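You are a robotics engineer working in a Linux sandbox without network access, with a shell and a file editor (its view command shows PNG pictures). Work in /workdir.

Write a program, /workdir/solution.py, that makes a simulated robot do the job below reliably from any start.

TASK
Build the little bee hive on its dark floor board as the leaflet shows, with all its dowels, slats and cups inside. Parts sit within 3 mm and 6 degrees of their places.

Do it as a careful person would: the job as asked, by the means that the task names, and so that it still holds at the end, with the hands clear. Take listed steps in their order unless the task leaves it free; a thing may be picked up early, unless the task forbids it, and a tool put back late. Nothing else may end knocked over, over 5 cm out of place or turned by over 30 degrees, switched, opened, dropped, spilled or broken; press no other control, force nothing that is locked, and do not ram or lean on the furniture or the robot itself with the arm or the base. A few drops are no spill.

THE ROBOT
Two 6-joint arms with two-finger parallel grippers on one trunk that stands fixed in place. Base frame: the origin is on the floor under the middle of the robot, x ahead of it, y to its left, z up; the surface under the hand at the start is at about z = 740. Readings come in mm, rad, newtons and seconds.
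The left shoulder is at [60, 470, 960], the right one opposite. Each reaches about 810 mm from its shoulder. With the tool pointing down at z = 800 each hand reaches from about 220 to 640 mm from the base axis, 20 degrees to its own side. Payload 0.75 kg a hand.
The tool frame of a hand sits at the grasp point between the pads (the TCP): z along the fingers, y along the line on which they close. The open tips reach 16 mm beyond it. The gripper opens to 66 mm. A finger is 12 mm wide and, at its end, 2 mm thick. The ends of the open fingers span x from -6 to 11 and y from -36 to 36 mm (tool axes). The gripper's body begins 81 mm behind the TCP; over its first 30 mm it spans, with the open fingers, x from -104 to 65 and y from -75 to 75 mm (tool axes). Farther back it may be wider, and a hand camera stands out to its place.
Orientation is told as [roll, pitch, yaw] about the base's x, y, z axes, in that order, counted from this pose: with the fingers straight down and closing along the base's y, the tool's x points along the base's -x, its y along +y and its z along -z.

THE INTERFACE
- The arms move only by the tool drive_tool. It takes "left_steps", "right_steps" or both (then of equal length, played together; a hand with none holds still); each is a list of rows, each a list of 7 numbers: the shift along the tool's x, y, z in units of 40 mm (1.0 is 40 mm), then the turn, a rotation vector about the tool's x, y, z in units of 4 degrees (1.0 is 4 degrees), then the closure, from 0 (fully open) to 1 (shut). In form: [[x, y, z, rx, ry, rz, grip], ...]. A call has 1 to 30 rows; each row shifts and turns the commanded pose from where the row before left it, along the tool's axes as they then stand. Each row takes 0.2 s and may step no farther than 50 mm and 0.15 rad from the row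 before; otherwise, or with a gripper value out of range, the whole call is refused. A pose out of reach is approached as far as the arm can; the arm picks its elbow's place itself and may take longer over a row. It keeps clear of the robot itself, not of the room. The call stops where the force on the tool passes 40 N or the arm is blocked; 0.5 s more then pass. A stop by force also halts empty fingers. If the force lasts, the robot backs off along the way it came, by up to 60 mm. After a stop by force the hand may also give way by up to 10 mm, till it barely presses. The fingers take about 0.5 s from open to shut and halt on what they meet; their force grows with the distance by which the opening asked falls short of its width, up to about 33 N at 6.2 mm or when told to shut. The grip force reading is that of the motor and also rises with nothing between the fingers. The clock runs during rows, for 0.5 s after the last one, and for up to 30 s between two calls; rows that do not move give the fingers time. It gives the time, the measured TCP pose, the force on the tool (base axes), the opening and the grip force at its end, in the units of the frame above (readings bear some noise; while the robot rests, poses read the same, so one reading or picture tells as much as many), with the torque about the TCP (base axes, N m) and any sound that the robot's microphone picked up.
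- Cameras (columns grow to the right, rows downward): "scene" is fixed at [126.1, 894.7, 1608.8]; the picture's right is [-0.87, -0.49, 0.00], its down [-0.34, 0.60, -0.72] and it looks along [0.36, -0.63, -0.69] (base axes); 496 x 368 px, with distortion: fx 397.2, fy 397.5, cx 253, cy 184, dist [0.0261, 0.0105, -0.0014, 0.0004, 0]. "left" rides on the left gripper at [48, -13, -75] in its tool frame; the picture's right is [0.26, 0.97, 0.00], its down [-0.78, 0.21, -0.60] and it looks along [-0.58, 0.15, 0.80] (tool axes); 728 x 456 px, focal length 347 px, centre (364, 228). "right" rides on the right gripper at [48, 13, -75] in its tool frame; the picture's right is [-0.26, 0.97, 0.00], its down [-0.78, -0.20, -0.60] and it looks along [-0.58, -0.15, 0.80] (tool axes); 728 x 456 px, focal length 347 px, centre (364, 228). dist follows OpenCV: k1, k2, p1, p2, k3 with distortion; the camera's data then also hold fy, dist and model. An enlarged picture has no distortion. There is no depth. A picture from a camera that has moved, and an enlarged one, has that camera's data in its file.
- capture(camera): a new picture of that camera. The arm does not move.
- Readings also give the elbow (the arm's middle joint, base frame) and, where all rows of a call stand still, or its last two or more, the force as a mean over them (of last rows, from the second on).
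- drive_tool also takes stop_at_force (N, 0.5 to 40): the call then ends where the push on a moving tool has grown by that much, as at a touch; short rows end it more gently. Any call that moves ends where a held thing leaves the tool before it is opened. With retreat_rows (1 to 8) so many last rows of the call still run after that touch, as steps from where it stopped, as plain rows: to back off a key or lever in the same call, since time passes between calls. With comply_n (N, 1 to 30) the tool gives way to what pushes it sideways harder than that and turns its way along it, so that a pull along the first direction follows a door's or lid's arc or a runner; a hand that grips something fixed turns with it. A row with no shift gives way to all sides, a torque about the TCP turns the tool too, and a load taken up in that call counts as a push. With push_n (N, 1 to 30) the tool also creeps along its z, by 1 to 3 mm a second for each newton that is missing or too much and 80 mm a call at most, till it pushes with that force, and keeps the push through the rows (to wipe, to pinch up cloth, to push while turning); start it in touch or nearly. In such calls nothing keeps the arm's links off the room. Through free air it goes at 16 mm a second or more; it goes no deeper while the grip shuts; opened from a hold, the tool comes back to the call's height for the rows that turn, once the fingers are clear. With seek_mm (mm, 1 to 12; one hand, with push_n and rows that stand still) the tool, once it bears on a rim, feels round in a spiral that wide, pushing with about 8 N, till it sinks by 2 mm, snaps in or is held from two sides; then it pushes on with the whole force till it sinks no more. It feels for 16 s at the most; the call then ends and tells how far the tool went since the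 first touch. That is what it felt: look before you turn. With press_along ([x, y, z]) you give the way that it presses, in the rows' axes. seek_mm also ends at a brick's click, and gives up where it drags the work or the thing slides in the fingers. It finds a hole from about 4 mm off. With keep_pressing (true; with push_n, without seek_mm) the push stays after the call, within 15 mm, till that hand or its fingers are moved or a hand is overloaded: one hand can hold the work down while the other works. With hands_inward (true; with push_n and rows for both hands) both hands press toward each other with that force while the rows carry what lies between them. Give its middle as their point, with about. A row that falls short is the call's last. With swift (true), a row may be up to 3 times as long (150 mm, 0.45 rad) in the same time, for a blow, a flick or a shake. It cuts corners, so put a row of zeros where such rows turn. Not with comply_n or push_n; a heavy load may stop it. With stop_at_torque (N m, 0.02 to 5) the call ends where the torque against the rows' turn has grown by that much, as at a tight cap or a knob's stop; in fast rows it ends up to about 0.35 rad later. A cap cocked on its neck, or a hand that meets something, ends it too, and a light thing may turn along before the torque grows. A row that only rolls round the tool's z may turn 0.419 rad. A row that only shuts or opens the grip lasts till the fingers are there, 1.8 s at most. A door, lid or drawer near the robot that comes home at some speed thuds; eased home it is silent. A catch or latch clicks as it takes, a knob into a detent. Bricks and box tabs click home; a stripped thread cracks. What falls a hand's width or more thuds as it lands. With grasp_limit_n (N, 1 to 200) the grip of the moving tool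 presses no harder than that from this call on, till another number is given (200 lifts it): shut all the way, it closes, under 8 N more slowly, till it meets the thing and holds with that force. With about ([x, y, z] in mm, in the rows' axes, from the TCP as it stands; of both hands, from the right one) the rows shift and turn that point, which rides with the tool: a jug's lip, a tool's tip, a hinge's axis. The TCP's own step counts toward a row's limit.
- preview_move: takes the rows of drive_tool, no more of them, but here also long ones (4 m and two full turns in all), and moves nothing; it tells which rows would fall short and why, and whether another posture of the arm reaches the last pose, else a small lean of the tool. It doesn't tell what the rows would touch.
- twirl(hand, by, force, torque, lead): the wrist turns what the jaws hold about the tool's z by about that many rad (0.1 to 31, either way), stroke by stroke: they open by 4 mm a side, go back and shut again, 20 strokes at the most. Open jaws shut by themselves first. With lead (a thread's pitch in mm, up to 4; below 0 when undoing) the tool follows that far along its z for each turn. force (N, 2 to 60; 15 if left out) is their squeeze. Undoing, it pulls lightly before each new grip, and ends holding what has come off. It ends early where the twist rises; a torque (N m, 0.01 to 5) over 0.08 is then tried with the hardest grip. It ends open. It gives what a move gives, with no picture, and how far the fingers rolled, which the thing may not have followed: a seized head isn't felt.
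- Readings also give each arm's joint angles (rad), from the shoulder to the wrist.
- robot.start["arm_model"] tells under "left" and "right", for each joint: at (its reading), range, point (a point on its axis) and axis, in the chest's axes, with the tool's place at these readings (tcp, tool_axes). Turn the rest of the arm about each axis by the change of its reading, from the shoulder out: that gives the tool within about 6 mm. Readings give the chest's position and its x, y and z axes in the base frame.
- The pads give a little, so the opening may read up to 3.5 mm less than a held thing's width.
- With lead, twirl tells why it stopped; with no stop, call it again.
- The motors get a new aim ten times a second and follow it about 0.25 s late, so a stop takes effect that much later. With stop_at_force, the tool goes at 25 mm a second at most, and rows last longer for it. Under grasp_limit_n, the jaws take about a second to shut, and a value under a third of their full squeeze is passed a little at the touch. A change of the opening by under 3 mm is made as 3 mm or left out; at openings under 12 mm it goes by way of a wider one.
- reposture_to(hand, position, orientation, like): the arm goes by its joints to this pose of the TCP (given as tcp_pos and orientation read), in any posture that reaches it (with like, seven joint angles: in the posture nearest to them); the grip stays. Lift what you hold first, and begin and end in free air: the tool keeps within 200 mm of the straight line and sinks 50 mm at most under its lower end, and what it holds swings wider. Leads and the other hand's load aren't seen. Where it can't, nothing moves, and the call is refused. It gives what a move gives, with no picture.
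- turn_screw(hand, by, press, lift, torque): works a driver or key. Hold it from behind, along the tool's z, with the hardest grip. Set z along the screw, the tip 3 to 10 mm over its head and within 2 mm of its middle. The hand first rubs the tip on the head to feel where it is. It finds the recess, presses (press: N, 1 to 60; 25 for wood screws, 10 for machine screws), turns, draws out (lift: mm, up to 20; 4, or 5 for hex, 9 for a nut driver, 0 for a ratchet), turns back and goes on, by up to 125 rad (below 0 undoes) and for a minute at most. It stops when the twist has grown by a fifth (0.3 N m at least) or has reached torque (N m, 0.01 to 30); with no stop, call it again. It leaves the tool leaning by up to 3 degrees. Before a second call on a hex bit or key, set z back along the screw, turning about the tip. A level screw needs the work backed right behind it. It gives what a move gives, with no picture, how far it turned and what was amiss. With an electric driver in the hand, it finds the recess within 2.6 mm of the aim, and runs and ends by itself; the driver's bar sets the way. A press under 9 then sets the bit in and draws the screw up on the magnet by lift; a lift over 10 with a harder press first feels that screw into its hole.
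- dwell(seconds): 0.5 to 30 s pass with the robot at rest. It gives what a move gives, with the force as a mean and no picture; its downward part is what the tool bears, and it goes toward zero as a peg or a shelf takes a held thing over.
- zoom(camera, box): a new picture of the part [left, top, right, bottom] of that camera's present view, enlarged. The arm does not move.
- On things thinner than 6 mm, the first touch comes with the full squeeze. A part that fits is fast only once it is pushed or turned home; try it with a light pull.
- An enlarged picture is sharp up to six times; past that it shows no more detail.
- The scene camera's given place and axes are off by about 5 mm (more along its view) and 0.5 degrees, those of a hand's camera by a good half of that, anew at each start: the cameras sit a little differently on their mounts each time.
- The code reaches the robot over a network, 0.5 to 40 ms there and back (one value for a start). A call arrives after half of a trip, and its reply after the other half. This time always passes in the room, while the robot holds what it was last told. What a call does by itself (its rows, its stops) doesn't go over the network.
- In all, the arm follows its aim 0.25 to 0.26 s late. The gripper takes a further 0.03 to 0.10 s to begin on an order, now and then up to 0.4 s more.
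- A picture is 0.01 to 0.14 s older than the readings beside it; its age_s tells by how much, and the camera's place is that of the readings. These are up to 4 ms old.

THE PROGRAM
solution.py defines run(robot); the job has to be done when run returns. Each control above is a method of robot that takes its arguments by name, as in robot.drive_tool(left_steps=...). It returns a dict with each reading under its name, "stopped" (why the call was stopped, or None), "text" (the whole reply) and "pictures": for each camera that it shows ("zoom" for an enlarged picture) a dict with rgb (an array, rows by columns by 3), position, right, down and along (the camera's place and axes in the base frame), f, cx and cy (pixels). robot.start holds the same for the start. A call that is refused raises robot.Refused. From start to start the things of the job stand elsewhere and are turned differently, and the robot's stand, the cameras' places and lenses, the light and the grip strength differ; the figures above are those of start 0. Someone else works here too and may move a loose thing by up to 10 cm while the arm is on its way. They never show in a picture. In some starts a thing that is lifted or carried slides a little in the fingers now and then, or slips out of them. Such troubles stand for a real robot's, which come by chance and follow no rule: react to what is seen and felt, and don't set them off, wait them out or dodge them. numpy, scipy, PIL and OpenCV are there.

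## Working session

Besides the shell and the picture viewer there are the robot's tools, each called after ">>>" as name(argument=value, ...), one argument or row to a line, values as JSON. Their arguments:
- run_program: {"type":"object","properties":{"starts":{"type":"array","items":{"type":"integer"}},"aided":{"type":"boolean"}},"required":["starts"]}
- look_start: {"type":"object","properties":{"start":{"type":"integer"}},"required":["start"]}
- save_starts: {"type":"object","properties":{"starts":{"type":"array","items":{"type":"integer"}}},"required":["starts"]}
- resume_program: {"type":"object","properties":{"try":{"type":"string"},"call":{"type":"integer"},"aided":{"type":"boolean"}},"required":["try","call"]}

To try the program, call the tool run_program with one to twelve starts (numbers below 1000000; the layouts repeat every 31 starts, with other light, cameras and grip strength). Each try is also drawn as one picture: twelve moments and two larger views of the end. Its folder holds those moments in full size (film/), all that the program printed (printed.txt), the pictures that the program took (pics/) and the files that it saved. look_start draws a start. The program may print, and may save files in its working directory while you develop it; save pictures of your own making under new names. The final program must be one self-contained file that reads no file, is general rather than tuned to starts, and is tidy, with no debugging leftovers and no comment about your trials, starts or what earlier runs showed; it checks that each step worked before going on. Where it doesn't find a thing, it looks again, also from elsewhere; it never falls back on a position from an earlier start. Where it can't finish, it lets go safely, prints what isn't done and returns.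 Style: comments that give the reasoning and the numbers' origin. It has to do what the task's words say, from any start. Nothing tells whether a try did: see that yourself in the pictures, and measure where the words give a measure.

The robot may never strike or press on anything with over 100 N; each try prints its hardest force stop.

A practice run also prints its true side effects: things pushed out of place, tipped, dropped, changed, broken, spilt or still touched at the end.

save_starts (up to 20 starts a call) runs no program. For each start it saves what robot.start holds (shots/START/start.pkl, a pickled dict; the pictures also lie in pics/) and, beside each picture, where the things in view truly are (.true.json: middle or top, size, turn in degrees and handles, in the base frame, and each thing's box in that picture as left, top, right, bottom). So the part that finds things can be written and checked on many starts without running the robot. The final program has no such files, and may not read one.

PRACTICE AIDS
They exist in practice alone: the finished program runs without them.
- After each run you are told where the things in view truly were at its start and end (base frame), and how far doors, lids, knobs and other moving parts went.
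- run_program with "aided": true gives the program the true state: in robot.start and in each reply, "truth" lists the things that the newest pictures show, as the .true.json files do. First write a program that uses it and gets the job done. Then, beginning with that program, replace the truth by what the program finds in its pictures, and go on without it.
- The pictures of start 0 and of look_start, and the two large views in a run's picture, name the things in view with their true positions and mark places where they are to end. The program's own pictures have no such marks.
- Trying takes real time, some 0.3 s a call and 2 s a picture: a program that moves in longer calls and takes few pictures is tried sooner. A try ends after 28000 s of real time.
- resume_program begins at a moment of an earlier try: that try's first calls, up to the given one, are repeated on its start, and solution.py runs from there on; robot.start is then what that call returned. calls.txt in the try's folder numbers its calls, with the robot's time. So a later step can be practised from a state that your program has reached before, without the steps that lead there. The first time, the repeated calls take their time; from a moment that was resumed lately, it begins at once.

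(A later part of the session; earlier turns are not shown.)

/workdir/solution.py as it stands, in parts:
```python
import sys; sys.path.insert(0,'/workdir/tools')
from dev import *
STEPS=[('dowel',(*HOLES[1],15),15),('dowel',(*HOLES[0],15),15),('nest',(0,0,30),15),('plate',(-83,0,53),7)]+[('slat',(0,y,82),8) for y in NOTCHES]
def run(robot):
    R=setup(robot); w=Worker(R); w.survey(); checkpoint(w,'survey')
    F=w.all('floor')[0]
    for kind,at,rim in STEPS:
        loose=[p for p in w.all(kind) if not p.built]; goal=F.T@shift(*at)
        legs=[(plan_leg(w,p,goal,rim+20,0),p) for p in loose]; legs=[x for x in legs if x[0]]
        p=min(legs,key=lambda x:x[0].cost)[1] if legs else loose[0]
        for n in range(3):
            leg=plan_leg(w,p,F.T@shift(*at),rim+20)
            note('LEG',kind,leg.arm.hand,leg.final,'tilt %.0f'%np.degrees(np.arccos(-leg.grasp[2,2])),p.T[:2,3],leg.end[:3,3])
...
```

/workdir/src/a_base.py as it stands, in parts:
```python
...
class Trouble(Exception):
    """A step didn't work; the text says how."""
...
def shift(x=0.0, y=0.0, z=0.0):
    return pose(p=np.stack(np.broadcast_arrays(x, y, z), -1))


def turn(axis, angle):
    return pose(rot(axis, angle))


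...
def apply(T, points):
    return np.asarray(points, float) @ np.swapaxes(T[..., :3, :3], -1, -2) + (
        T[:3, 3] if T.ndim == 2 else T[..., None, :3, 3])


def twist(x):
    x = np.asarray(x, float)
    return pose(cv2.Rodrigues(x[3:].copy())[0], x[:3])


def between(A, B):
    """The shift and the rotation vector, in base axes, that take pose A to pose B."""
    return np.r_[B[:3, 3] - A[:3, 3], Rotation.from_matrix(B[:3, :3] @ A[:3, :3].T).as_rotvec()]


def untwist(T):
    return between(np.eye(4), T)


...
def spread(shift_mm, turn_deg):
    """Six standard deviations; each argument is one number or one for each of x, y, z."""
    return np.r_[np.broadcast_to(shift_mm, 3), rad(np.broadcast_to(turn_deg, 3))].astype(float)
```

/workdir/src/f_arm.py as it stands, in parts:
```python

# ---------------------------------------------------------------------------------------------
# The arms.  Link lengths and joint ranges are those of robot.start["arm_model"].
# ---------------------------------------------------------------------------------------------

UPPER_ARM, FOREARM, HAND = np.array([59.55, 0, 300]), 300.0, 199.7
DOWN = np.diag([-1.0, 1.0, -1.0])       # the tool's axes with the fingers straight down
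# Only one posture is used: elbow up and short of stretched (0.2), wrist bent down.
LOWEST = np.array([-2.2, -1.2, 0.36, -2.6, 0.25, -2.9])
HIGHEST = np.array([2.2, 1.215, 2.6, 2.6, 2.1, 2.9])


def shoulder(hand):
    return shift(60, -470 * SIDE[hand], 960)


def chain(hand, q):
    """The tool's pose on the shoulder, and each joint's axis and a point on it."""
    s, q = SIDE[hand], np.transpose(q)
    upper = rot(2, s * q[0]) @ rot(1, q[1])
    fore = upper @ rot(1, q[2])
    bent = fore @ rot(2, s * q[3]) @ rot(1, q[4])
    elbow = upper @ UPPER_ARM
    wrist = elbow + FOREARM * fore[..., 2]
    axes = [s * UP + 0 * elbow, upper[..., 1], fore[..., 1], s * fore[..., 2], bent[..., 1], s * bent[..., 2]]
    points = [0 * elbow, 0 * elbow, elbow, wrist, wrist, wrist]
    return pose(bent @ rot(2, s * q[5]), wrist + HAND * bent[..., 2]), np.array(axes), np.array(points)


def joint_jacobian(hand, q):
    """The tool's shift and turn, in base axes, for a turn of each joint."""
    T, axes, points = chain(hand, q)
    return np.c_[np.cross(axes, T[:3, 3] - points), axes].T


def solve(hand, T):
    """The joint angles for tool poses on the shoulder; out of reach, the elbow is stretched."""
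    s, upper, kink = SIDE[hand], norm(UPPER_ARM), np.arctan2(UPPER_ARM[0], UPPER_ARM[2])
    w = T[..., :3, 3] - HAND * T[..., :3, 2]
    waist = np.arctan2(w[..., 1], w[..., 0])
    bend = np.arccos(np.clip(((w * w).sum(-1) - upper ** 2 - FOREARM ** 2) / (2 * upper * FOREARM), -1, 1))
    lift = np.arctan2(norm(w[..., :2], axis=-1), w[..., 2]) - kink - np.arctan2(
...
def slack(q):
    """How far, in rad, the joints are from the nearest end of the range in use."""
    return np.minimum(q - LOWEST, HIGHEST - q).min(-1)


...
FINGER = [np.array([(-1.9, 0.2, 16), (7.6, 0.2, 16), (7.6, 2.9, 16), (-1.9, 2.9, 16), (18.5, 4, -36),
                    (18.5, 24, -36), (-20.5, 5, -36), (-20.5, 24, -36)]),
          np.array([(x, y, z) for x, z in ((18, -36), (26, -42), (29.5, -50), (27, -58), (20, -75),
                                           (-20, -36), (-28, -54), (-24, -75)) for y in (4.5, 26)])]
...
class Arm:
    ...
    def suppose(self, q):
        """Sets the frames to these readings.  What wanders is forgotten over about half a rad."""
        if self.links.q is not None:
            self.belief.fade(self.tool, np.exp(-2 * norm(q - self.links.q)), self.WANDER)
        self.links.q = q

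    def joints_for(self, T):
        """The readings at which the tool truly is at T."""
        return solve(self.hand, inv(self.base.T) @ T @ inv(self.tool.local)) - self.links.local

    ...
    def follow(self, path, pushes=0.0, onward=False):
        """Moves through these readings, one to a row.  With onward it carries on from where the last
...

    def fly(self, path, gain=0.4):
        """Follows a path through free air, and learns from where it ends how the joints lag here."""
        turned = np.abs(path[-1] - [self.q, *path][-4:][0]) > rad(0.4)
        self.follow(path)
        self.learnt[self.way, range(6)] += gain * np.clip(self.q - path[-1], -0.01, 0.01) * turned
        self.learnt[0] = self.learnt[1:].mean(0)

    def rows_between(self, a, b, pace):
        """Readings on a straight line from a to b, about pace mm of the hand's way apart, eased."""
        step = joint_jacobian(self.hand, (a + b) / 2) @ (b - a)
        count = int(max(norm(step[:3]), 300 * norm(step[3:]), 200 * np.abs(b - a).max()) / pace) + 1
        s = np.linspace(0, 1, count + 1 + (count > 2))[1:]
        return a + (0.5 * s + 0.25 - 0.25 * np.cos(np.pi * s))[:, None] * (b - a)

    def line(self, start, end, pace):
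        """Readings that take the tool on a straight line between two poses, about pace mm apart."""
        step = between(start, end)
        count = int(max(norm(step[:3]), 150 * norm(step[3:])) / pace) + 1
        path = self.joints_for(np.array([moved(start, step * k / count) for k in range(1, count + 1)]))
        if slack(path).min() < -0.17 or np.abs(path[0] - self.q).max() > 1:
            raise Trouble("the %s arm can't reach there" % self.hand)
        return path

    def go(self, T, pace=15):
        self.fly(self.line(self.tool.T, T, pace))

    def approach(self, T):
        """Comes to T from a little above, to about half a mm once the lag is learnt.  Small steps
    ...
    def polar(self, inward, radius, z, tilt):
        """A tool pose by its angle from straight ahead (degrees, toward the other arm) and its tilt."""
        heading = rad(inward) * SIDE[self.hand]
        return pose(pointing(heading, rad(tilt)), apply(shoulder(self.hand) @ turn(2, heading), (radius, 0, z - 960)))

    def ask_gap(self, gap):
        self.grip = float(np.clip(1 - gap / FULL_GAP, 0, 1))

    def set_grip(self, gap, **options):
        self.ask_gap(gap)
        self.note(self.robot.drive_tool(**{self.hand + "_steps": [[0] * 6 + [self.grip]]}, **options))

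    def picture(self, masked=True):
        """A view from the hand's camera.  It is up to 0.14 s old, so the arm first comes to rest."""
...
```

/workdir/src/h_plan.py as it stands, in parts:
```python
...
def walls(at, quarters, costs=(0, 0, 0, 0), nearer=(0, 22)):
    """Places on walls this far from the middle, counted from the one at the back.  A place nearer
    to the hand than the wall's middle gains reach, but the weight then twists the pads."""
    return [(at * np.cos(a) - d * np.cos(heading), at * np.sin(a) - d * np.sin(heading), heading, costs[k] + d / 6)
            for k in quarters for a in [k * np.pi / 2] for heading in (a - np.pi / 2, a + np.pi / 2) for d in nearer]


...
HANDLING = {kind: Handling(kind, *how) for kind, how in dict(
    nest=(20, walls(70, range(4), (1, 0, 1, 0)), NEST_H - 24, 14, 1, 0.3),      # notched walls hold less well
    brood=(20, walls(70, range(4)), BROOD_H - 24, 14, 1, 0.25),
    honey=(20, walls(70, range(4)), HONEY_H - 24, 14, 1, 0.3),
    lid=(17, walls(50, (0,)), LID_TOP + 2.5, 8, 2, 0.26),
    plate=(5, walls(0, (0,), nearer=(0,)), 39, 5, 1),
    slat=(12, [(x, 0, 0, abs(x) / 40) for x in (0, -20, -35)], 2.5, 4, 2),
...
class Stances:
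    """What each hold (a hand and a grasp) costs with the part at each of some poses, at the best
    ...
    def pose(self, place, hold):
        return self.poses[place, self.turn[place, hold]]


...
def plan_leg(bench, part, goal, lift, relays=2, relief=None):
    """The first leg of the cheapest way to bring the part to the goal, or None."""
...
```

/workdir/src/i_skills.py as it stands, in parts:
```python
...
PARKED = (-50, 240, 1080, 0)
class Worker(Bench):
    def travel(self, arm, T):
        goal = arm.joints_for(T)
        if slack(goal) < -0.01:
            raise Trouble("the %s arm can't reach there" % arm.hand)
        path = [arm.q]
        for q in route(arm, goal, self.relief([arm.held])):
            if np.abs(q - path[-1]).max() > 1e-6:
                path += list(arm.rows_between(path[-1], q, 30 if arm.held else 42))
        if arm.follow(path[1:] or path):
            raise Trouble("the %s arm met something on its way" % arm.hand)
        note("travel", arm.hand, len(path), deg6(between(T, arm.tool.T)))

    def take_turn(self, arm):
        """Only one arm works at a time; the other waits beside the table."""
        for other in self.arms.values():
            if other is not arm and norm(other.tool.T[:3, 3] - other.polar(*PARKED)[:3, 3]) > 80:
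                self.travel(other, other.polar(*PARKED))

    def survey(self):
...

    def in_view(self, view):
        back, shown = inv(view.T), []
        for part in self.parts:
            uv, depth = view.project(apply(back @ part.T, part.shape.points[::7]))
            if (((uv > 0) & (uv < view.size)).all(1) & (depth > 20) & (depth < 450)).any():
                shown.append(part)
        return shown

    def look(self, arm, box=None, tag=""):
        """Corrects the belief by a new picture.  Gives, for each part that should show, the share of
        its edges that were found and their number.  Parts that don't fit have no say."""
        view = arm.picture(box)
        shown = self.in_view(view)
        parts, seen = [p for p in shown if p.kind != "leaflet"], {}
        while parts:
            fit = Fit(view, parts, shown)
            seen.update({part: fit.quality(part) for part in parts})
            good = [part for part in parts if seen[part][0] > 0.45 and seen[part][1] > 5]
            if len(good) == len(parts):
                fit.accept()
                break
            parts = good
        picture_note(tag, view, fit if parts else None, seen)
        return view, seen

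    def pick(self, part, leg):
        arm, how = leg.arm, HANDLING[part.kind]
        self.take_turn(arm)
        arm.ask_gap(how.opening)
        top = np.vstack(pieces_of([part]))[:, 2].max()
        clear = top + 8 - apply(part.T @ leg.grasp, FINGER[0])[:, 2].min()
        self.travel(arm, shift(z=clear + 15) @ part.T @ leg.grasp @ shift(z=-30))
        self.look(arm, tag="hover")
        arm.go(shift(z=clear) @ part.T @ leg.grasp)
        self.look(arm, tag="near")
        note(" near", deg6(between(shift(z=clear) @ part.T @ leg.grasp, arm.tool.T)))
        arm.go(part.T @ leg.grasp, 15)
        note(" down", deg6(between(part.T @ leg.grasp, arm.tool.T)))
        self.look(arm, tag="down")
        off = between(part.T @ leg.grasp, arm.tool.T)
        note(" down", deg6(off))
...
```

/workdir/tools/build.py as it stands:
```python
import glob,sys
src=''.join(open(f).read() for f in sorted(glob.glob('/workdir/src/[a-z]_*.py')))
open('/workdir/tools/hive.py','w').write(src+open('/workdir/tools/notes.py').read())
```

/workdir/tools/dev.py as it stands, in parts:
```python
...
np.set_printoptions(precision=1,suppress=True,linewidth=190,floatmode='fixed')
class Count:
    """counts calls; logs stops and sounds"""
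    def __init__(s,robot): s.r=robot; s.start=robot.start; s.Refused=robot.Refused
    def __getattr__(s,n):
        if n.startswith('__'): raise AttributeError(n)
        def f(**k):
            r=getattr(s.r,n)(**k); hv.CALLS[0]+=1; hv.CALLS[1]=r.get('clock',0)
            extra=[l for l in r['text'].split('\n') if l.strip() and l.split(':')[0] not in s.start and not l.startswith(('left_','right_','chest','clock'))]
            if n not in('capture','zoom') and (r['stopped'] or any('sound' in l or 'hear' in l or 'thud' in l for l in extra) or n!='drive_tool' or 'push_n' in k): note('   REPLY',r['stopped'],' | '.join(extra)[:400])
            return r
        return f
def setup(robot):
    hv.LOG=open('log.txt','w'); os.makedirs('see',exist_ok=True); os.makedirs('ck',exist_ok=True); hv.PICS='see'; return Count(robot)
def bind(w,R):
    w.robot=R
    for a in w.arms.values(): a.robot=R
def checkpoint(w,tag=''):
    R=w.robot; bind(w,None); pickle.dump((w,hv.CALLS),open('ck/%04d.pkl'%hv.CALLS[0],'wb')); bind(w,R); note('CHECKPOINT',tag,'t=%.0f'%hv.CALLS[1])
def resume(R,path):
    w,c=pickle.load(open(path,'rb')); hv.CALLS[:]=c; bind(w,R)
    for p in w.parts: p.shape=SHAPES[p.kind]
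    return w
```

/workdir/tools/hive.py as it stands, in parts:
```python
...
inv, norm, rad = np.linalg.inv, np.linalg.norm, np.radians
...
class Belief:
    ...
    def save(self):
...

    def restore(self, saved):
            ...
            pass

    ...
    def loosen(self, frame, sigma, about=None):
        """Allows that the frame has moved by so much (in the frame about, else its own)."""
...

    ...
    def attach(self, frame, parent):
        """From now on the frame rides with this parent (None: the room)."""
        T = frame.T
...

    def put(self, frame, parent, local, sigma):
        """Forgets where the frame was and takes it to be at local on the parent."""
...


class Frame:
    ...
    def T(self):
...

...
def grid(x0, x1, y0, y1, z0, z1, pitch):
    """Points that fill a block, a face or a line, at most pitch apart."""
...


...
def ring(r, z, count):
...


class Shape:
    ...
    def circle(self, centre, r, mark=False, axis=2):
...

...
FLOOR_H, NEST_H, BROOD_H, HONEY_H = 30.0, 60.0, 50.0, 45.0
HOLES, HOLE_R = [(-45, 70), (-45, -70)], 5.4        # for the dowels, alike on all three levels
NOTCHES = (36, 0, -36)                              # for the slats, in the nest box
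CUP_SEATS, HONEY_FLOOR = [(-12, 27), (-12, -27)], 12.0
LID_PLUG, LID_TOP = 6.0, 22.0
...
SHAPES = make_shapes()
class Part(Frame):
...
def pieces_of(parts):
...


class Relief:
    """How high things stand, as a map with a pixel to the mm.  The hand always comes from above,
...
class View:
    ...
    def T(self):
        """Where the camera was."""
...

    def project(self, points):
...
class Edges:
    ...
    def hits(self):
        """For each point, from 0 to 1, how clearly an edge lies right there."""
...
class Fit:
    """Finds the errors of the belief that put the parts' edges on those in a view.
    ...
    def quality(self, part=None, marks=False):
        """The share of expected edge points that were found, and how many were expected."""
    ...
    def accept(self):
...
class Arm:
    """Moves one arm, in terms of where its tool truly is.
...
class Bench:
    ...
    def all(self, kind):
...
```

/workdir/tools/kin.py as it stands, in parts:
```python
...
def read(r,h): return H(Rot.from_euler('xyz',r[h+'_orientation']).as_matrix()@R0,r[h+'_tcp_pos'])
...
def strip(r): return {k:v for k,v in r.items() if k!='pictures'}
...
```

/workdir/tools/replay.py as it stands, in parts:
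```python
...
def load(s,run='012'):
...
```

```bash
cd /workdir && mkdir -p old/014 && cp src/i_skills.py old/014/ && python3 - <<'E'
p='src/i_skills.py'; s=open(p).read()
a=s.index('    def in_view(self')
head=s[:a].replace('''        if arm.follow(path[1:] or path):
            raise Trouble("the %s arm met something on its way" % arm.hand)
''','''        arm.fly(path[1:] or path)
''')
open(p,'w').write(head+'''    def in_view(self, view):
        back, shown = inv(view.T), []
        for part in self.parts:
            uv, depth = view.project(apply(back @ part.T, part.shape.points[::7]))
            if (((uv > 0) & (uv < view.size)).all(1) & (depth > 20) & (depth < 450)).any():
                shown.append(part)
        return shown

    def match(self, view, skip=()):
        """Corrects the belief by a view.  Gives, for each part that should show, the share of its
        edges that were found and their number.  Parts that don't fit have no say."""
        shown = self.in_view(view)
        parts, seen = [p for p in shown if p.kind != "leaflet" and p not in skip], {}
        while parts:
            fit = Fit(view, parts, shown)
            seen.update({part: fit.quality(part) for part in parts})
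            good = [part for part in parts if seen[part][0] > 0.5 and seen[part][1] > 5]
            if all(seen[part][1] <= 5 for part in parts if part not in good):
                fit.accept()
                break
            parts = good
        picture_note(view, fit if parts else None, seen)
        return seen

    def look(self, arm, tag="", skip=()):
        view = arm.picture()
        state_note(self, view, tag)
        return view, self.match(view, skip)

    def refit(self, view, part, sigma, about=None):
        """Allows that the part has moved by about sigma, and keeps that only if its edges bear it out."""
        before = self.belief.save()
        self.belief.loosen(part, sigma, about)
        fit = Fit(view, [part], self.in_view(view), 6000)
        share, count = fit.quality()
        note("  refit", part.kind, "%.0f/%d" % (100 * share, count))
        if share > 0.55 and count > 10:
            fit.accept()
            return share
        self.belief.restore(before)
        return 0

    def look_in_hand(self, arm, tag, give):
        """Looks at the held part, which may have given by so many mm, and at what lies round it."""
        part, pads = arm.held, arm.tool.T @ shift(z=8)
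        self.belief.loosen(part, give * spread([1, 0.1, 1], [0.3, 2, 0.3]), pads)
        before = part.local
        view, seen = self.look(arm, tag)
        if seen.get(part, (0,))[0] < 0.6 and not self.refit(view, part, spread([4, 0.3, 4], [1, 8, 1]), pads):
            raise Trouble("the %s isn't in the hand" % part.kind)
        note("   slid", deg6(untwist(shift(z=-8) @ part.local @ inv(before) @ shift(z=8))))

    def pick(self, part, leg):
        arm, how = leg.arm, HANDLING[part.kind]

        def tool(z=0):
            return shift(z=z) @ part.T @ leg.grasp

        self.take_turn(arm)
        arm.ask_gap(how.opening)
        clear = np.vstack(pieces_of([part]))[:, 2].max() + 6 - apply(tool(), FINGER[0])[:, 2].min()
        self.travel(arm, tool(clear + 15) @ shift(z=-30))
        view, seen = self.look(arm, "hover")
        if seen.get(part, (0,))[0] < 0.55 and not self.refit(view, part, spread([4, 4, 0.3], [0.3, 0.3, 4])):
            raise Trouble("the %s isn't where it was" % part.kind)
        arm.go(tool(clear + 12), 20)
        for _ in range(3):
            arm.approach(tool(clear))
            off = between(tool(clear), arm.tool.T)
            note(" near", deg6(off))
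            if norm(off[:2]) < 2:
                break
        for attempt in range(3):
            arm.follow(arm.line(tool(clear), tool(), 7), onward=True)
            note(" down", deg6(between(tool(), arm.tool.T)))
            if attempt == 0:
                self.look(arm, "down")
            off = between(tool(), arm.tool.T)
            note(" down", deg6(off))
            if norm(off[:2]) < 2.5 and abs(off[2]) < 2.5:
                break
            arm.learn(0.6)
            arm.go(tool(clear))
            arm.approach(tool(clear))
        off = untwist(inv(arm.tool.T) @ tool())
        arm.set_grip(0, grasp_limit_n=how.squeeze)
        note(" gap", arm.gap, deg6(between(tool(), arm.tool.T)))
        if abs(arm.gap - how.width + 1) > 3:
            raise Trouble("the fingers missed the %s" % part.kind)
        self.belief.put(part, arm.tool, twist(off * [1, 0, 1, 0, 1, 0]) @ inv(leg.grasp), spread(0, 0))
        self.belief.loosen(part, spread([0.5, 0.3, 0.7], [0.6, 0.5, 0.6]), arm.tool.T @ shift(z=8))
        arm.held, arm.load = part, how.kg
        arm.go(shift(z=30) @ arm.tool.T, 10)
        self.look_in_hand(arm, "lifted", 0.8)

    def place(self, part, arm, parent, local, seat, axes):
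        """Brings the held part to local on the parent (None: the room); axes are those of the seat."""
        def end():
            return parent.T @ local if parent else local

        def tool(x=0, y=0, z=0, lean=np.eye(4)):
            frame = pose(axes(), end()[:3, 3])
            return frame @ shift(x, y, z) @ lean @ inv(frame) @ end() @ inv(part.local)

        def report(tag, T=None):
            frame = pose(axes(), end()[:3, 3])
            off = untwist(inv(frame) @ part.T @ inv(end() if T is None else T @ part.local) @ frame)
            note(" " + tag, deg6(off), "F", arm.force, "gap", arm.gap)
            return off

        def height():
            return (apply(part.T, foot) - apply(end(), foot))[:, 2].max()

        def press(poses, pushes):
            path = np.vstack([arm.line(a, b, 2) for a, b in zip(poses, poses[1:])])
            arm.follow(path, np.minimum(pushes * np.arange(1, len(path) + 1) / 2, pushes), onward=True)

        foot = part.shape.cloud[part.shape.cloud[:, 2] < 1]
        self.travel(arm, tool(z=seat.over))
        self.look_in_hand(arm, "over", 0.4)
        report("over")
        for attempt in range(4):
            ways = [(lean, moves, seat.rim - apply(lean, foot @ (axes().T @ end()[:3, :3]).T)[:, 2].min())
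                    for lean, moves in seat.ways]
            ways.sort(key=lambda w: -min(slack(arm.joints_for(tool(z=w[2] + 10, lean=w[0]))), 0.2))
            lean, moves, rim = ways[attempt % len(ways) if attempt > 1 else 0]
            arm.go(tool(*moves[0][:2], rim + 15, lean))
            for k in range(4):
                arm.approach(tool(*moves[0][:2], rim + 3, lean))
                if k == 0:
                    self.look_in_hand(arm, "rim", 0.2)
                start = tool(*moves[0][:2], rim + 3, lean)
                report("rim", start)
                if norm((apply(part.T, foot) - apply(start @ part.local, foot))[:, :2], axis=1).max() < seat.within:
                    break
            poses = [start] + [tool(x, y, rim + z, lean) for x, y, z in moves]
            first = [z for _, _, z in moves].index(0)
            if first:
                press(poses[:first + 1], 0)
            press(poses[first:], seat.push)
            report("swept")
            if not parent:
                break
            inside = tool(z=max(seat.rim - 3, seat.let_go))
            press([poses[-1], inside], seat.push)
            report("in")
            for r in (3, 5, 7):
                if report("stir?")[2] < seat.rim - 2.5:
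                    break
                z = seat.rim - 1
                press([inside] + [tool(*xy, z) for xy in ring(r, 0, 8)[:, :2]] + [tool(r, 0, z), inside], seat.push)
            else:
                report("stirred")
            if report("in")[2] < seat.rim - 2.5:
                press([inside, tool(z=seat.let_go)], seat.push)
                report("home")
            self.look_in_hand(arm, "home", 1.0)
            report("home %.1f" % height())
            if height() < seat.let_go + 3:
                break
            arm.go(shift(z=seat.rim + 15 - report("up")[2]) @ arm.tool.T, 8)
        self.belief.attach(part, parent)
        arm.held, arm.way = None, 0 * arm.way
        arm.follow([arm.q])
        arm.set_grip(HANDLING[part.kind].opening)
        top = np.vstack(pieces_of([part]))[:, 2].max()
        arm.go(shift(z=top + 15 - apply(arm.tool.T, FINGER[0])[:, 2].min()) @ arm.tool.T, 12)
        view, seen = self.look(arm, "after", [part])
        before = self.belief.save()
        share = self.refit(view, part, spread([1, 1, 3], 2))
        report("as left %.2f" % share)
        if parent:
            left = self.belief.save()
            self.belief.restore(before)
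            self.belief.put(part, parent, local, spread(0, 0))
            seated = self.refit(view, part, spread([0.5, 0.5, 0.7], [0.2, 0.2, 0.4]))
            report("as seated %.2f" % seated)
            if seated > max(share - 0.06, 0.55):
                return True
            self.belief.restore(left)
            return share > 0 and height() < 2.5
''')
p='src/f_arm.py'; s=open(p).read()
a=s.index('    def fly('); b=s.index('    def rows_between')
s=s[:a]+'''    def learn(self, gain, joints=True):
        """Takes in how far the joints ended from where they were wanted, in free air."""
        self.learnt[self.way, range(6)] += gain * np.clip(self.q - self.wanted, -0.01, 0.01) * joints
        self.learnt[0] = self.learnt[1:].mean(0)

    def fly(self, path, gain=0.4):
        turned = np.abs(path[-1] - [self.q, *path][-4:][0]) > rad(0.4)
        self.follow(path)
        self.learn(gain, turned)

'''+s[b:]
open(p,'w').write(s)
p='src/h_plan.py'; s=open(p).read()
s=s.replace("plate=(5, walls(0, (0,), nearer=(0,)), 39, 5, 1)","plate=(5, walls(0, (0,), nearer=(0,)), 41, 4, 1)")
open(p,'w').write(s)
open('src/j_job.py','w').write('''

# ---------------------------------------------------------------------------------------------
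# The job
# ---------------------------------------------------------------------------------------------

class Seat:
    def __init__(self, rim, lean=(0, 0), moves=((0, 0, 0),), mirrors=((1, 1),), over=0, let_go=0, within=1.2, push=5):
        self.rim, self.over, self.let_go, self.within, self.push = rim, max(over, rim + 20), let_go, within, push
        self.ways = [(turn(1, rad(lean[0] * x)) @ turn(0, rad(-lean[1] * y)), np.multiply(moves, (x, y, 1)).tolist())
                     for x, y in mirrors]


CORNERS = list(itertools.product((1, -1), repeat=2))
DOWEL_DEPTH = 12.5
BOX = Seat(30 - DOWEL_DEPTH)
SEATS = dict(
    nest=BOX, brood=BOX, honey=BOX, dowel=Seat(DOWEL_DEPTH),
    plate=Seat(26, (-3, 3), [(-2, -2, 3), (2, -2, 3), (2, -2, 0), (2, 4, 0), (1.5, 1, 0)], CORNERS[:2], let_go=17),
    slat=Seat(9, (1.2, 6), [(-2.5, -2.5, 0), (4, -2.5, 0), (2, -2.5, 0), (2, 4.5, 0), (1, 1.5, 0)], CORNERS),
    cup=Seat(5, (4, 4), [(-1.5, -1.5, 0), (3, 3, 0), (1, 1, 0)], CORNERS, over=50),
    lid=Seat(LID_PLUG, (1.2, 1.2), [(-2.5, -2.5, 0), (4, 4, 0), (1, 1, 0)], CORNERS),
    bung=Seat(14, (4, 4), [(-1.2, -1.2, 0), (3, 3, 0), (1, 1, 0)], CORNERS))
ON_TABLE = Seat(0, within=3, push=3)


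def dowels(box, height):
    return [("dowel", box, (x, y, height - DOWEL_DEPTH)) for x, y in HOLES[::-1]]


STEPS = [*dowels("floor", FLOOR_H), ("nest", "floor", (0, 0, FLOOR_H)), ("plate", "nest", (-83, 0, 4)),
         *[("slat", "nest", (0, y, NEST_H - 9)) for y in NOTCHES], *dowels("nest", NEST_H),
         ("brood", "nest", (0, 0, NEST_H)), *dowels("brood", BROOD_H), ("honey", "brood", (0, 0, BROOD_H)),
         *[("cup", "honey", (x, y, HONEY_FLOOR - 5)) for x, y in CUP_SEATS],
         ("lid", "honey", (0, 0, HONEY_H - LID_PLUG)), ("bung", "lid", (0, 0, LID_TOP - 14.5))]


class Builder(Worker):
    def choose(self, kind, goal, lift):
        """Of like parts, the one that is easy to take now and would be hard to get at later."""
        loose = [part for part in self.all(kind) if not part.built]
        hive = apply(self.all("floor")[0].T, grid(-80, 80, -80, 80, 0, 140, 1000))

        def cost(part):
            leg = plan_leg(self, part, goal, lift, 1)
            later = Relief([hive, *pieces_of(other for other in self.parts if other is not part)])
            later = Stances(list(self.arms.values()), HANDLING[kind], part.T[None], later).cost.min()
            return (leg.cost if leg else 100) - min(later, 25) * (kind == "dowel")

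        return min(loose, key=cost) if len(loose) > 1 else loose[0]

    def put_in(self, kind, base, at):
        parent, seat = self.all(base)[0], SEATS[kind]
        part = self.choose(kind, parent.T @ shift(*at), seat.over)
        for _ in range(5):
            leg = plan_leg(self, part, parent.T @ shift(*at) @ shift(z=seat.let_go), seat.over - seat.let_go)
            if not leg:
                raise Trouble("no hand can bring the %s to its place" % kind)
            note("LEG", kind, leg.arm.hand, leg.final, "tilt %.0f" % np.degrees(np.arcsin(-leg.grasp[2, 0])), part.T[:3, 3], leg.end[:3, 3])
            local = shift(z=-seat.let_go) @ inv(parent.T) @ leg.end
            self.pick(part, leg)
            save_note(self, "picked", (part, leg, parent, local))
            if not leg.final:
                self.place(part, leg.arm, None, leg.end, ON_TABLE, lambda: np.eye(3))
            elif self.place(part, leg.arm, parent, local, seat, lambda: parent.T[:3, :3]):
                part.built = True
                return
        raise Trouble("the %s doesn't go in" % kind)
''')
open('tools/notes.py','w').write('''
import pickle
LOG=None; PICS=None; CALLS=[0,0.]; TAG=['']; MOVES=[]; SAVE=[None]
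np.set_printoptions(precision=1,suppress=True,linewidth=190,floatmode='fixed')
def deg6(x): return np.r_[x[:3],np.degrees(x[3:])]
def note(*a):
    if LOG: print('%d'%CALLS[0],*a,file=LOG,flush=True)
def move_note(arm,path,aims,pushes,onward):
    if LOG: pickle.dump(dict(call=CALLS[0],hand=arm.hand,path=np.array(path),aims=np.array(aims),push=np.max(pushes),onward=onward,q=arm.q,way=arm.way,learnt=arm.learnt.copy(),load=arm.load if arm.held else 0,at=apply(arm.held.local,(0,0,20)) if arm.held else None,force=arm.force),open('moves.pkl','ab'))
def save_note(w,tag,extra=None):
    if SAVE[0]: SAVE[0](w,tag,extra)
def state_note(w,view,tag):
    TAG[0]=tag
    if SAVE[0]: SAVE[0](w,None,view)
def picture_note(view,fit,seen):
    note('  see',TAG[0],' '.join('%s%.0f/%d'%(p.kind[:2],100*q,n) for p,(q,n) in seen.items() if n>5))
    if PICS:
        im=view.rgb[:,:,::-1].copy()
        for e in fit.edges if fit else ():
            for (u,v),h in zip(e.uv,e.hits()): cv2.circle(im,(int(u*16),int(v*16)),14,(0,255,0) if h>.4 else (255,0,255),-1,cv2.LINE_AA,4)
        cv2.putText(im,'%d %s'%(CALLS[0],TAG[0]),(4,450),0,.6,(0,255,255),2); cv2.imwrite('%s/%04d.jpg'%(PICS,CALLS[0]),im,[cv2.IMWRITE_JPEG_QUALITY,88])
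''')
p='tools/dev.py'; s=open(p).read()
a=s.index('class Count:')
s=s[:a]+'''class Count:
    """counts calls; logs stops, sounds and the truth"""
    def __init__(s,robot): s.r=robot; s.start=robot.start; s.Refused=robot.Refused; s.known={}
    def __getattr__(s,n):
        if n.startswith('__'): raise AttributeError(n)
        def f(**k):
            r=getattr(s.r,n)(**k); hv.CALLS[0]+=1; hv.CALLS[1]=r.get('clock',0)
            extra=[l for l in r['text'].split('\\n') if l.strip() and l.split(':')[0] not in s.start and not l.startswith(('left_','right_','chest','clock'))]
            if n not in('capture','zoom') and (r['stopped'] or any('sound' in l or 'hear' in l or 'thud' in l or 'click' in l for l in extra) or n!='drive_tool' or 'push_n' in k): note('   REPLY',r['stopped'],' | '.join(extra)[:400])
            if n=='capture' and r.get('truth'): pickle.dump((hv.CALLS[0],r['truth']),open('truth.pkl','ab'))
            return r
        return f
def setup(robot):
    hv.LOG=open('log.txt','w'); os.makedirs('see',exist_ok=True); os.makedirs('ck',exist_ok=True); hv.PICS='see'; hv.SAVE[0]=checkpoint; return Count(robot)
def bind(w,R):
    w.robot=R
    for a in w.arms.values(): a.robot=R
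class Slim(pickle.Pickler):
    def persistent_id(s,o):
        if isinstance(o,Shape):
            for k,v in SHAPES.items():
                if v is o: return k
class Fat(pickle.Unpickler):
    def persistent_load(s,k): return SHAPES[k]
def checkpoint(w,tag='',extra=None):
    R=w.robot; bind(w,None)
    if tag is None: smooth=extra.smooth; extra.smooth=None
    with open('ck/%s%04d.pkl'%('v' if tag is None else '',hv.CALLS[0]),'wb') as f: Slim(f).dump((w,hv.CALLS,extra))
    bind(w,R)
    if tag is None: extra.smooth=smooth
    else: note('CHECKPOINT',tag,'t=%.0f cpu=%.0f'%(hv.CALLS[1],time.process_time()))
def resume(R,path):
    w,c,extra=Fat(open(path,'rb')).load(); hv.CALLS[:]=c; bind(w,R)
    if isinstance(extra,View): extra.smooth=cv2.GaussianBlur(extra.rgb.astype(np.float32),(0,0),0.8)
    return w,extra
def unpickle(path):
    out=[]
    with open(path,'rb') as f:
        while True:
            try: out.append(pickle.load(f))
            except EOFError: return out
'''
open(p,'w').write(s)
open('solution.py','w').write('''import sys; sys.path.insert(0,'/workdir/tools')
from dev import *
import traceback
def run(robot):
    R=setup(robot); w=Builder(R)
    try:
        w.survey(); checkpoint(w,'survey')
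        for k,step in enumerate(STEPS):
            w.put_in(*step); checkpoint(w,'step %d'%k)
    except Exception:
        note(traceback.format_exc()); checkpoint(w,'failed')
''')
E
python3 tools/build.py && python3 -c "
import sys; sys.path.insert(0,'tools'); from dev import *
print(SEATS['slat'].ways[0]); print({k:len(h.grasps) for k,h in HANDLING.items()})"
```

```text
(array([[ 1.0, -0.0,  0.0,  0.0],
       [ 0.0,  1.0,  0.1,  0.0],
       [-0.0, -0.1,  1.0,  0.0],
       [ 0.0,  0.0,  0.0,  1.0]]), [[-2.5, -2.5, 0.0], [4.0, -2.5, 0.0], [2.0, -2.5, 0.0], [2.0, 4.5, 0.0], [1.0, 1.5, 0.0]])
{'nest': 160, 'brood': 160, 'honey': 160, 'lid': 44, 'plate': 22, 'slat': 30, 'dowel': 11, 'cup': 11, 'bung': 11}
```

```bash
cd /workdir && python3 - <<'E'
p='src/i_skills.py'; s=open(p).read()
s=s.replace("foot = part.shape.cloud[part.shape.cloud[:, 2] < 1]","foot = part.shape.cloud[part.shape.cloud[:, 2] < 4] * [1, 1, 0]")
open(p,'w').write(s)
open('tools/dry.py','w').write('''"""dry run on a perfect robot without pictures"""
import sys,traceback; sys.path.insert(0,'/workdir/tools')
from dev import *
st,log=pickle.load(open('/workdir/runs/013_start0/survey.pkl','rb'))
class R: start=st; Refused=RuntimeError
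def drive(self,aims,**k):
    self.q=self.wanted; self.suppose(self.q); hv.CALLS[0]+=1; hv.CALLS[1]+=len(aims)*.2+.5
def set_grip(self,gap,**k): self.gap=gap or self.expect
Arm.drive=drive; Arm.set_grip=set_grip
class Dry(Builder):
    def look(self,arm,tag='',skip=()): hv.CALLS[0]+=1; return None,{p:(.9,99) for p in self.parts}
    def refit(self,*a): return .9
    def pick(self,part,leg):
        leg.arm.expect=HANDLING[part.kind].width-1; leg.arm.gap=HANDLING[part.kind].opening
        self.txt+=leg.arm.hand[0].upper()+'%.0f'%np.degrees(np.arcsin(-leg.grasp[2,0])); super().pick(part,leg)
if __name__=='__main__':
  for s in map(int,sys.argv[1:]):
    if len(sys.argv)==2: hv.LOG=open('/tmp/dry.txt','w'); hv.move_note=lambda *a:None
    b=Dry(R()); t=time.time(); hv.CALLS[:]=0,0; b.txt=''
    L,b.area=pickle.load(open(f'/workdir/shots/layout{s}.pkl','rb'))
    for k,T in L: b.parts.append(Part(b.belief,k,None,T,spread(1,1)))
    for a in b.arms.values(): a.q=a.joints_for(a.polar(*PARKED)); a.suppose(a.q)
    try:
        for step in STEPS: b.txt+=' '+step[0][:2]; b.put_in(*step)
    except Trouble as e: b.txt+=' '+str(e)+' '+' '.join(l.split(',')[1] for l in traceback.format_exc().split('\\n') if 'File' in l)
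    print(s,'%.0fs'%(time.time()-t),hv.CALLS[0],'%.0f'%hv.CALLS[1],b.txt,flush=True)
''')
E
python3 tools/build.py && (python3 tools/dry.py 0 1 2 3 4 5 6 & python3 tools/dry.py 7 8 9 10 11 13 14 15; wait)
```

```text
7 37s 419 517  doL28 doL10 neL41 plL10 slL35 slR10L20 slR46 doL28 doL10 brL10 doL28 doL10 hoR10R50 cuR10L28 cuR10L28 liR54 buL28
0 40s 417 519  doL35 doL10 neL10 plL0 slL20 slL35 slR10L10 doL10 doL10 brL10 doL20 doL20 hoR50 cuR10L10 cuR10L10 liR10L10 buL10
8 29s 398 496  doL10 doL10 neL10 plL10 slL10 slL20 slL20 doL20 doL20 brL10 doL20 doL20 hoR35L10 cuL20 cuR10L10 liR10L35 buL10
1 27s 383 474  doL10 doL10 neL10 plL28 slL28 slL35 slR10L10 doL10 doL10 brL10 doL20 doL20 hoR41 cuL28 cuR10L10 liR50 buL20
9 35s 383 468  doL35 doL10 neL10 plL10 slL20 slL20 slR10L10 doL10 doL10 brL10 doL10 doL20 hoR50 cuL35 cuR10L10 liR54 buL35
2 67s 455 567  doL10 doL10 neL10 plL10 slR10L10 slR10L10 slR10L10 doL10 doL10 brL10 doL20 doL20 hoR50 cuR10L10 cuR10L10 liR10L10 buL10
10 49s 491 615  doL28 doL10 neL20L20 plL10 slR20L20 slR20L28 slR20L35 doL28 doL10 brL41 doL28 doL10 hoR41L20 cuR10L28 cuR10L28 liR20L28 buL28
3 24s 203 252  doR20 doL10 neL20 plL10 slR10L28 slR41 slR35 doL35 doL10 brL20 the left arm can't reach there  line 24  line 1621  line 15  line 1441  line 1338
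11 13s 365 438  doR20 doL10 neL28 plL0 slR41 slR35 slR35 doL28 doL10 brL10 doL28 doL10 hoR10R20 cuL20 cuR28 liR28 buL28
13 11s 365 450  doR10 doL10 neL20 plL10 slR41 slR35 slR20 doR20 doL10 brL10 doL28 doL10 hoR10R20 cuL28 cuR28 liR28 buL28
4 42s 418 531  doR10 doL20 neL35 plR-10 slR10L35 slR10R35 slR-20 doR20 doL20 brL10R20 doL46 doL20 hoR41R20 cuR35 cuR28 liR35 buL46
5 44s 421 530  doL20 doL10 neL10 plL10 slR10L10 slR10L20 slR46 doL20 doL10 brL10 doL20 doL10 hoR35 cuR10L10 cuR10L20 liR46 buL20
14 77s 440 552  doL28 doL10 neL20 plL10 slR10L20 slR10L28 slR46 doL28 doL10 brL10 doL28 doL20 hoR35L20 cuR10L28 cuR10L28 liR50 buL28
6 16s 379 432  doL10 doL10 neL10 plL10 slL10 slL10 slL20 doL10 doL10 brL10 doL10 doL20 hoL28 cuL28 cuR10L20 liR20L35 buL10
15 17s 380 461  doR10 doL20 neL35 plR20 slR41 slR35 slR-20 doR20 doL20 brL10L35 doL46 doL20 hoR10R20 cuR28 cuR28 liR28 buL41
```

```bash
cd /workdir && sed -n '1441p' tools/hive.py; python3 - <<'E'
p='src/f_arm.py'; s=open(p).read()
s=s.replace('''> 1:
            raise Trouble("the %s arm can't reach there" % self.hand)
        return path''','''> 1:
            note("reach", self.q, path)
            raise Trouble("the %s arm can't reach there" % self.hand)
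        return path''')
open(p,'w').write(s)
E
python3 tools/build.py; python3 tools/dry.py 3; tail -12 /tmp/dry.txt
```

```text
        self.travel(arm, tool(clear + 15) @ shift(z=-30))
3 23s 203 252  doR20 doL10 neL20 plL10 slR10L28 slR41 slR35 doL35 doL10 brL20 the left arm can't reach there  line 24  line 1622  line 15  line 1442  line 1339
196    slid [-0.0  0.0 -0.0 -0.0 -0.0  0.0]
196  rim [ 0.0 -0.0  0.0 -0.0 -0.0  0.0] F [0.3 0.8 0.4] gap 9
197  swept [-0.0 -0.0 12.5 -0.0 -0.0  0.0] F [0.3 0.8 0.4] gap 9
198  in [-0.0 -0.0  9.5 -0.0 -0.0  0.0] F [0.3 0.8 0.4] gap 9
198  stir? [-0.0 -0.0  9.5 -0.0 -0.0  0.0] F [0.3 0.8 0.4] gap 9
198  in [-0.0 -0.0  9.5 -0.0 -0.0  0.0] F [0.3 0.8 0.4] gap 9
199  home [-0.0 -0.0 -0.0 -0.0 -0.0  0.0] F [0.3 0.8 0.4] gap 9
200    slid [-0.0  0.0 -0.0 -0.0 -0.0  0.0]
200  home 0.0 [-0.0 -0.0 -0.0 -0.0 -0.0  0.0] F [0.3 0.8 0.4] gap 9
203  as left 0.90 [-0.0 -0.0  0.0 -0.0 -0.0  0.0] F [0.3 0.8 0.4] gap 24
203  as seated 0.90 [-0.0 -0.0  0.0  0.0  0.0  0.0] F [0.3 0.8 0.4] gap 24
203 LEG brood left True tilt 20 [564.8 451.4 740.0] [545.8  18.4 830.0]
```

```bash
cd /workdir && python3 - <<'E'
p='src/i_skills.py'; s=open(p).read()
s=s.replace('''        self.travel(arm, tool(clear + 15) @ shift(z=-30))
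''','''        hovers = np.array([tool(clear + up) @ shift(z=-back) for up, back in ((15, 30), (30, 15), (30, 0), (15, 0), (0, 0))])
        self.travel(arm, hovers[np.argmax(np.minimum(slack(arm.joints_for(hovers)), 0.02))])
''')
open(p,'w').write(s)
E
python3 tools/build.py; python3 tools/dry.py 3
```

```text
3 40s 403 518  doR20 doL10 neL20 plL10 slR10L28 slR41 slR35 doL35 doL10 brL20 doL35 doL10 hoR35 cuR10L28 cuR10L35 liR41 buL35
```

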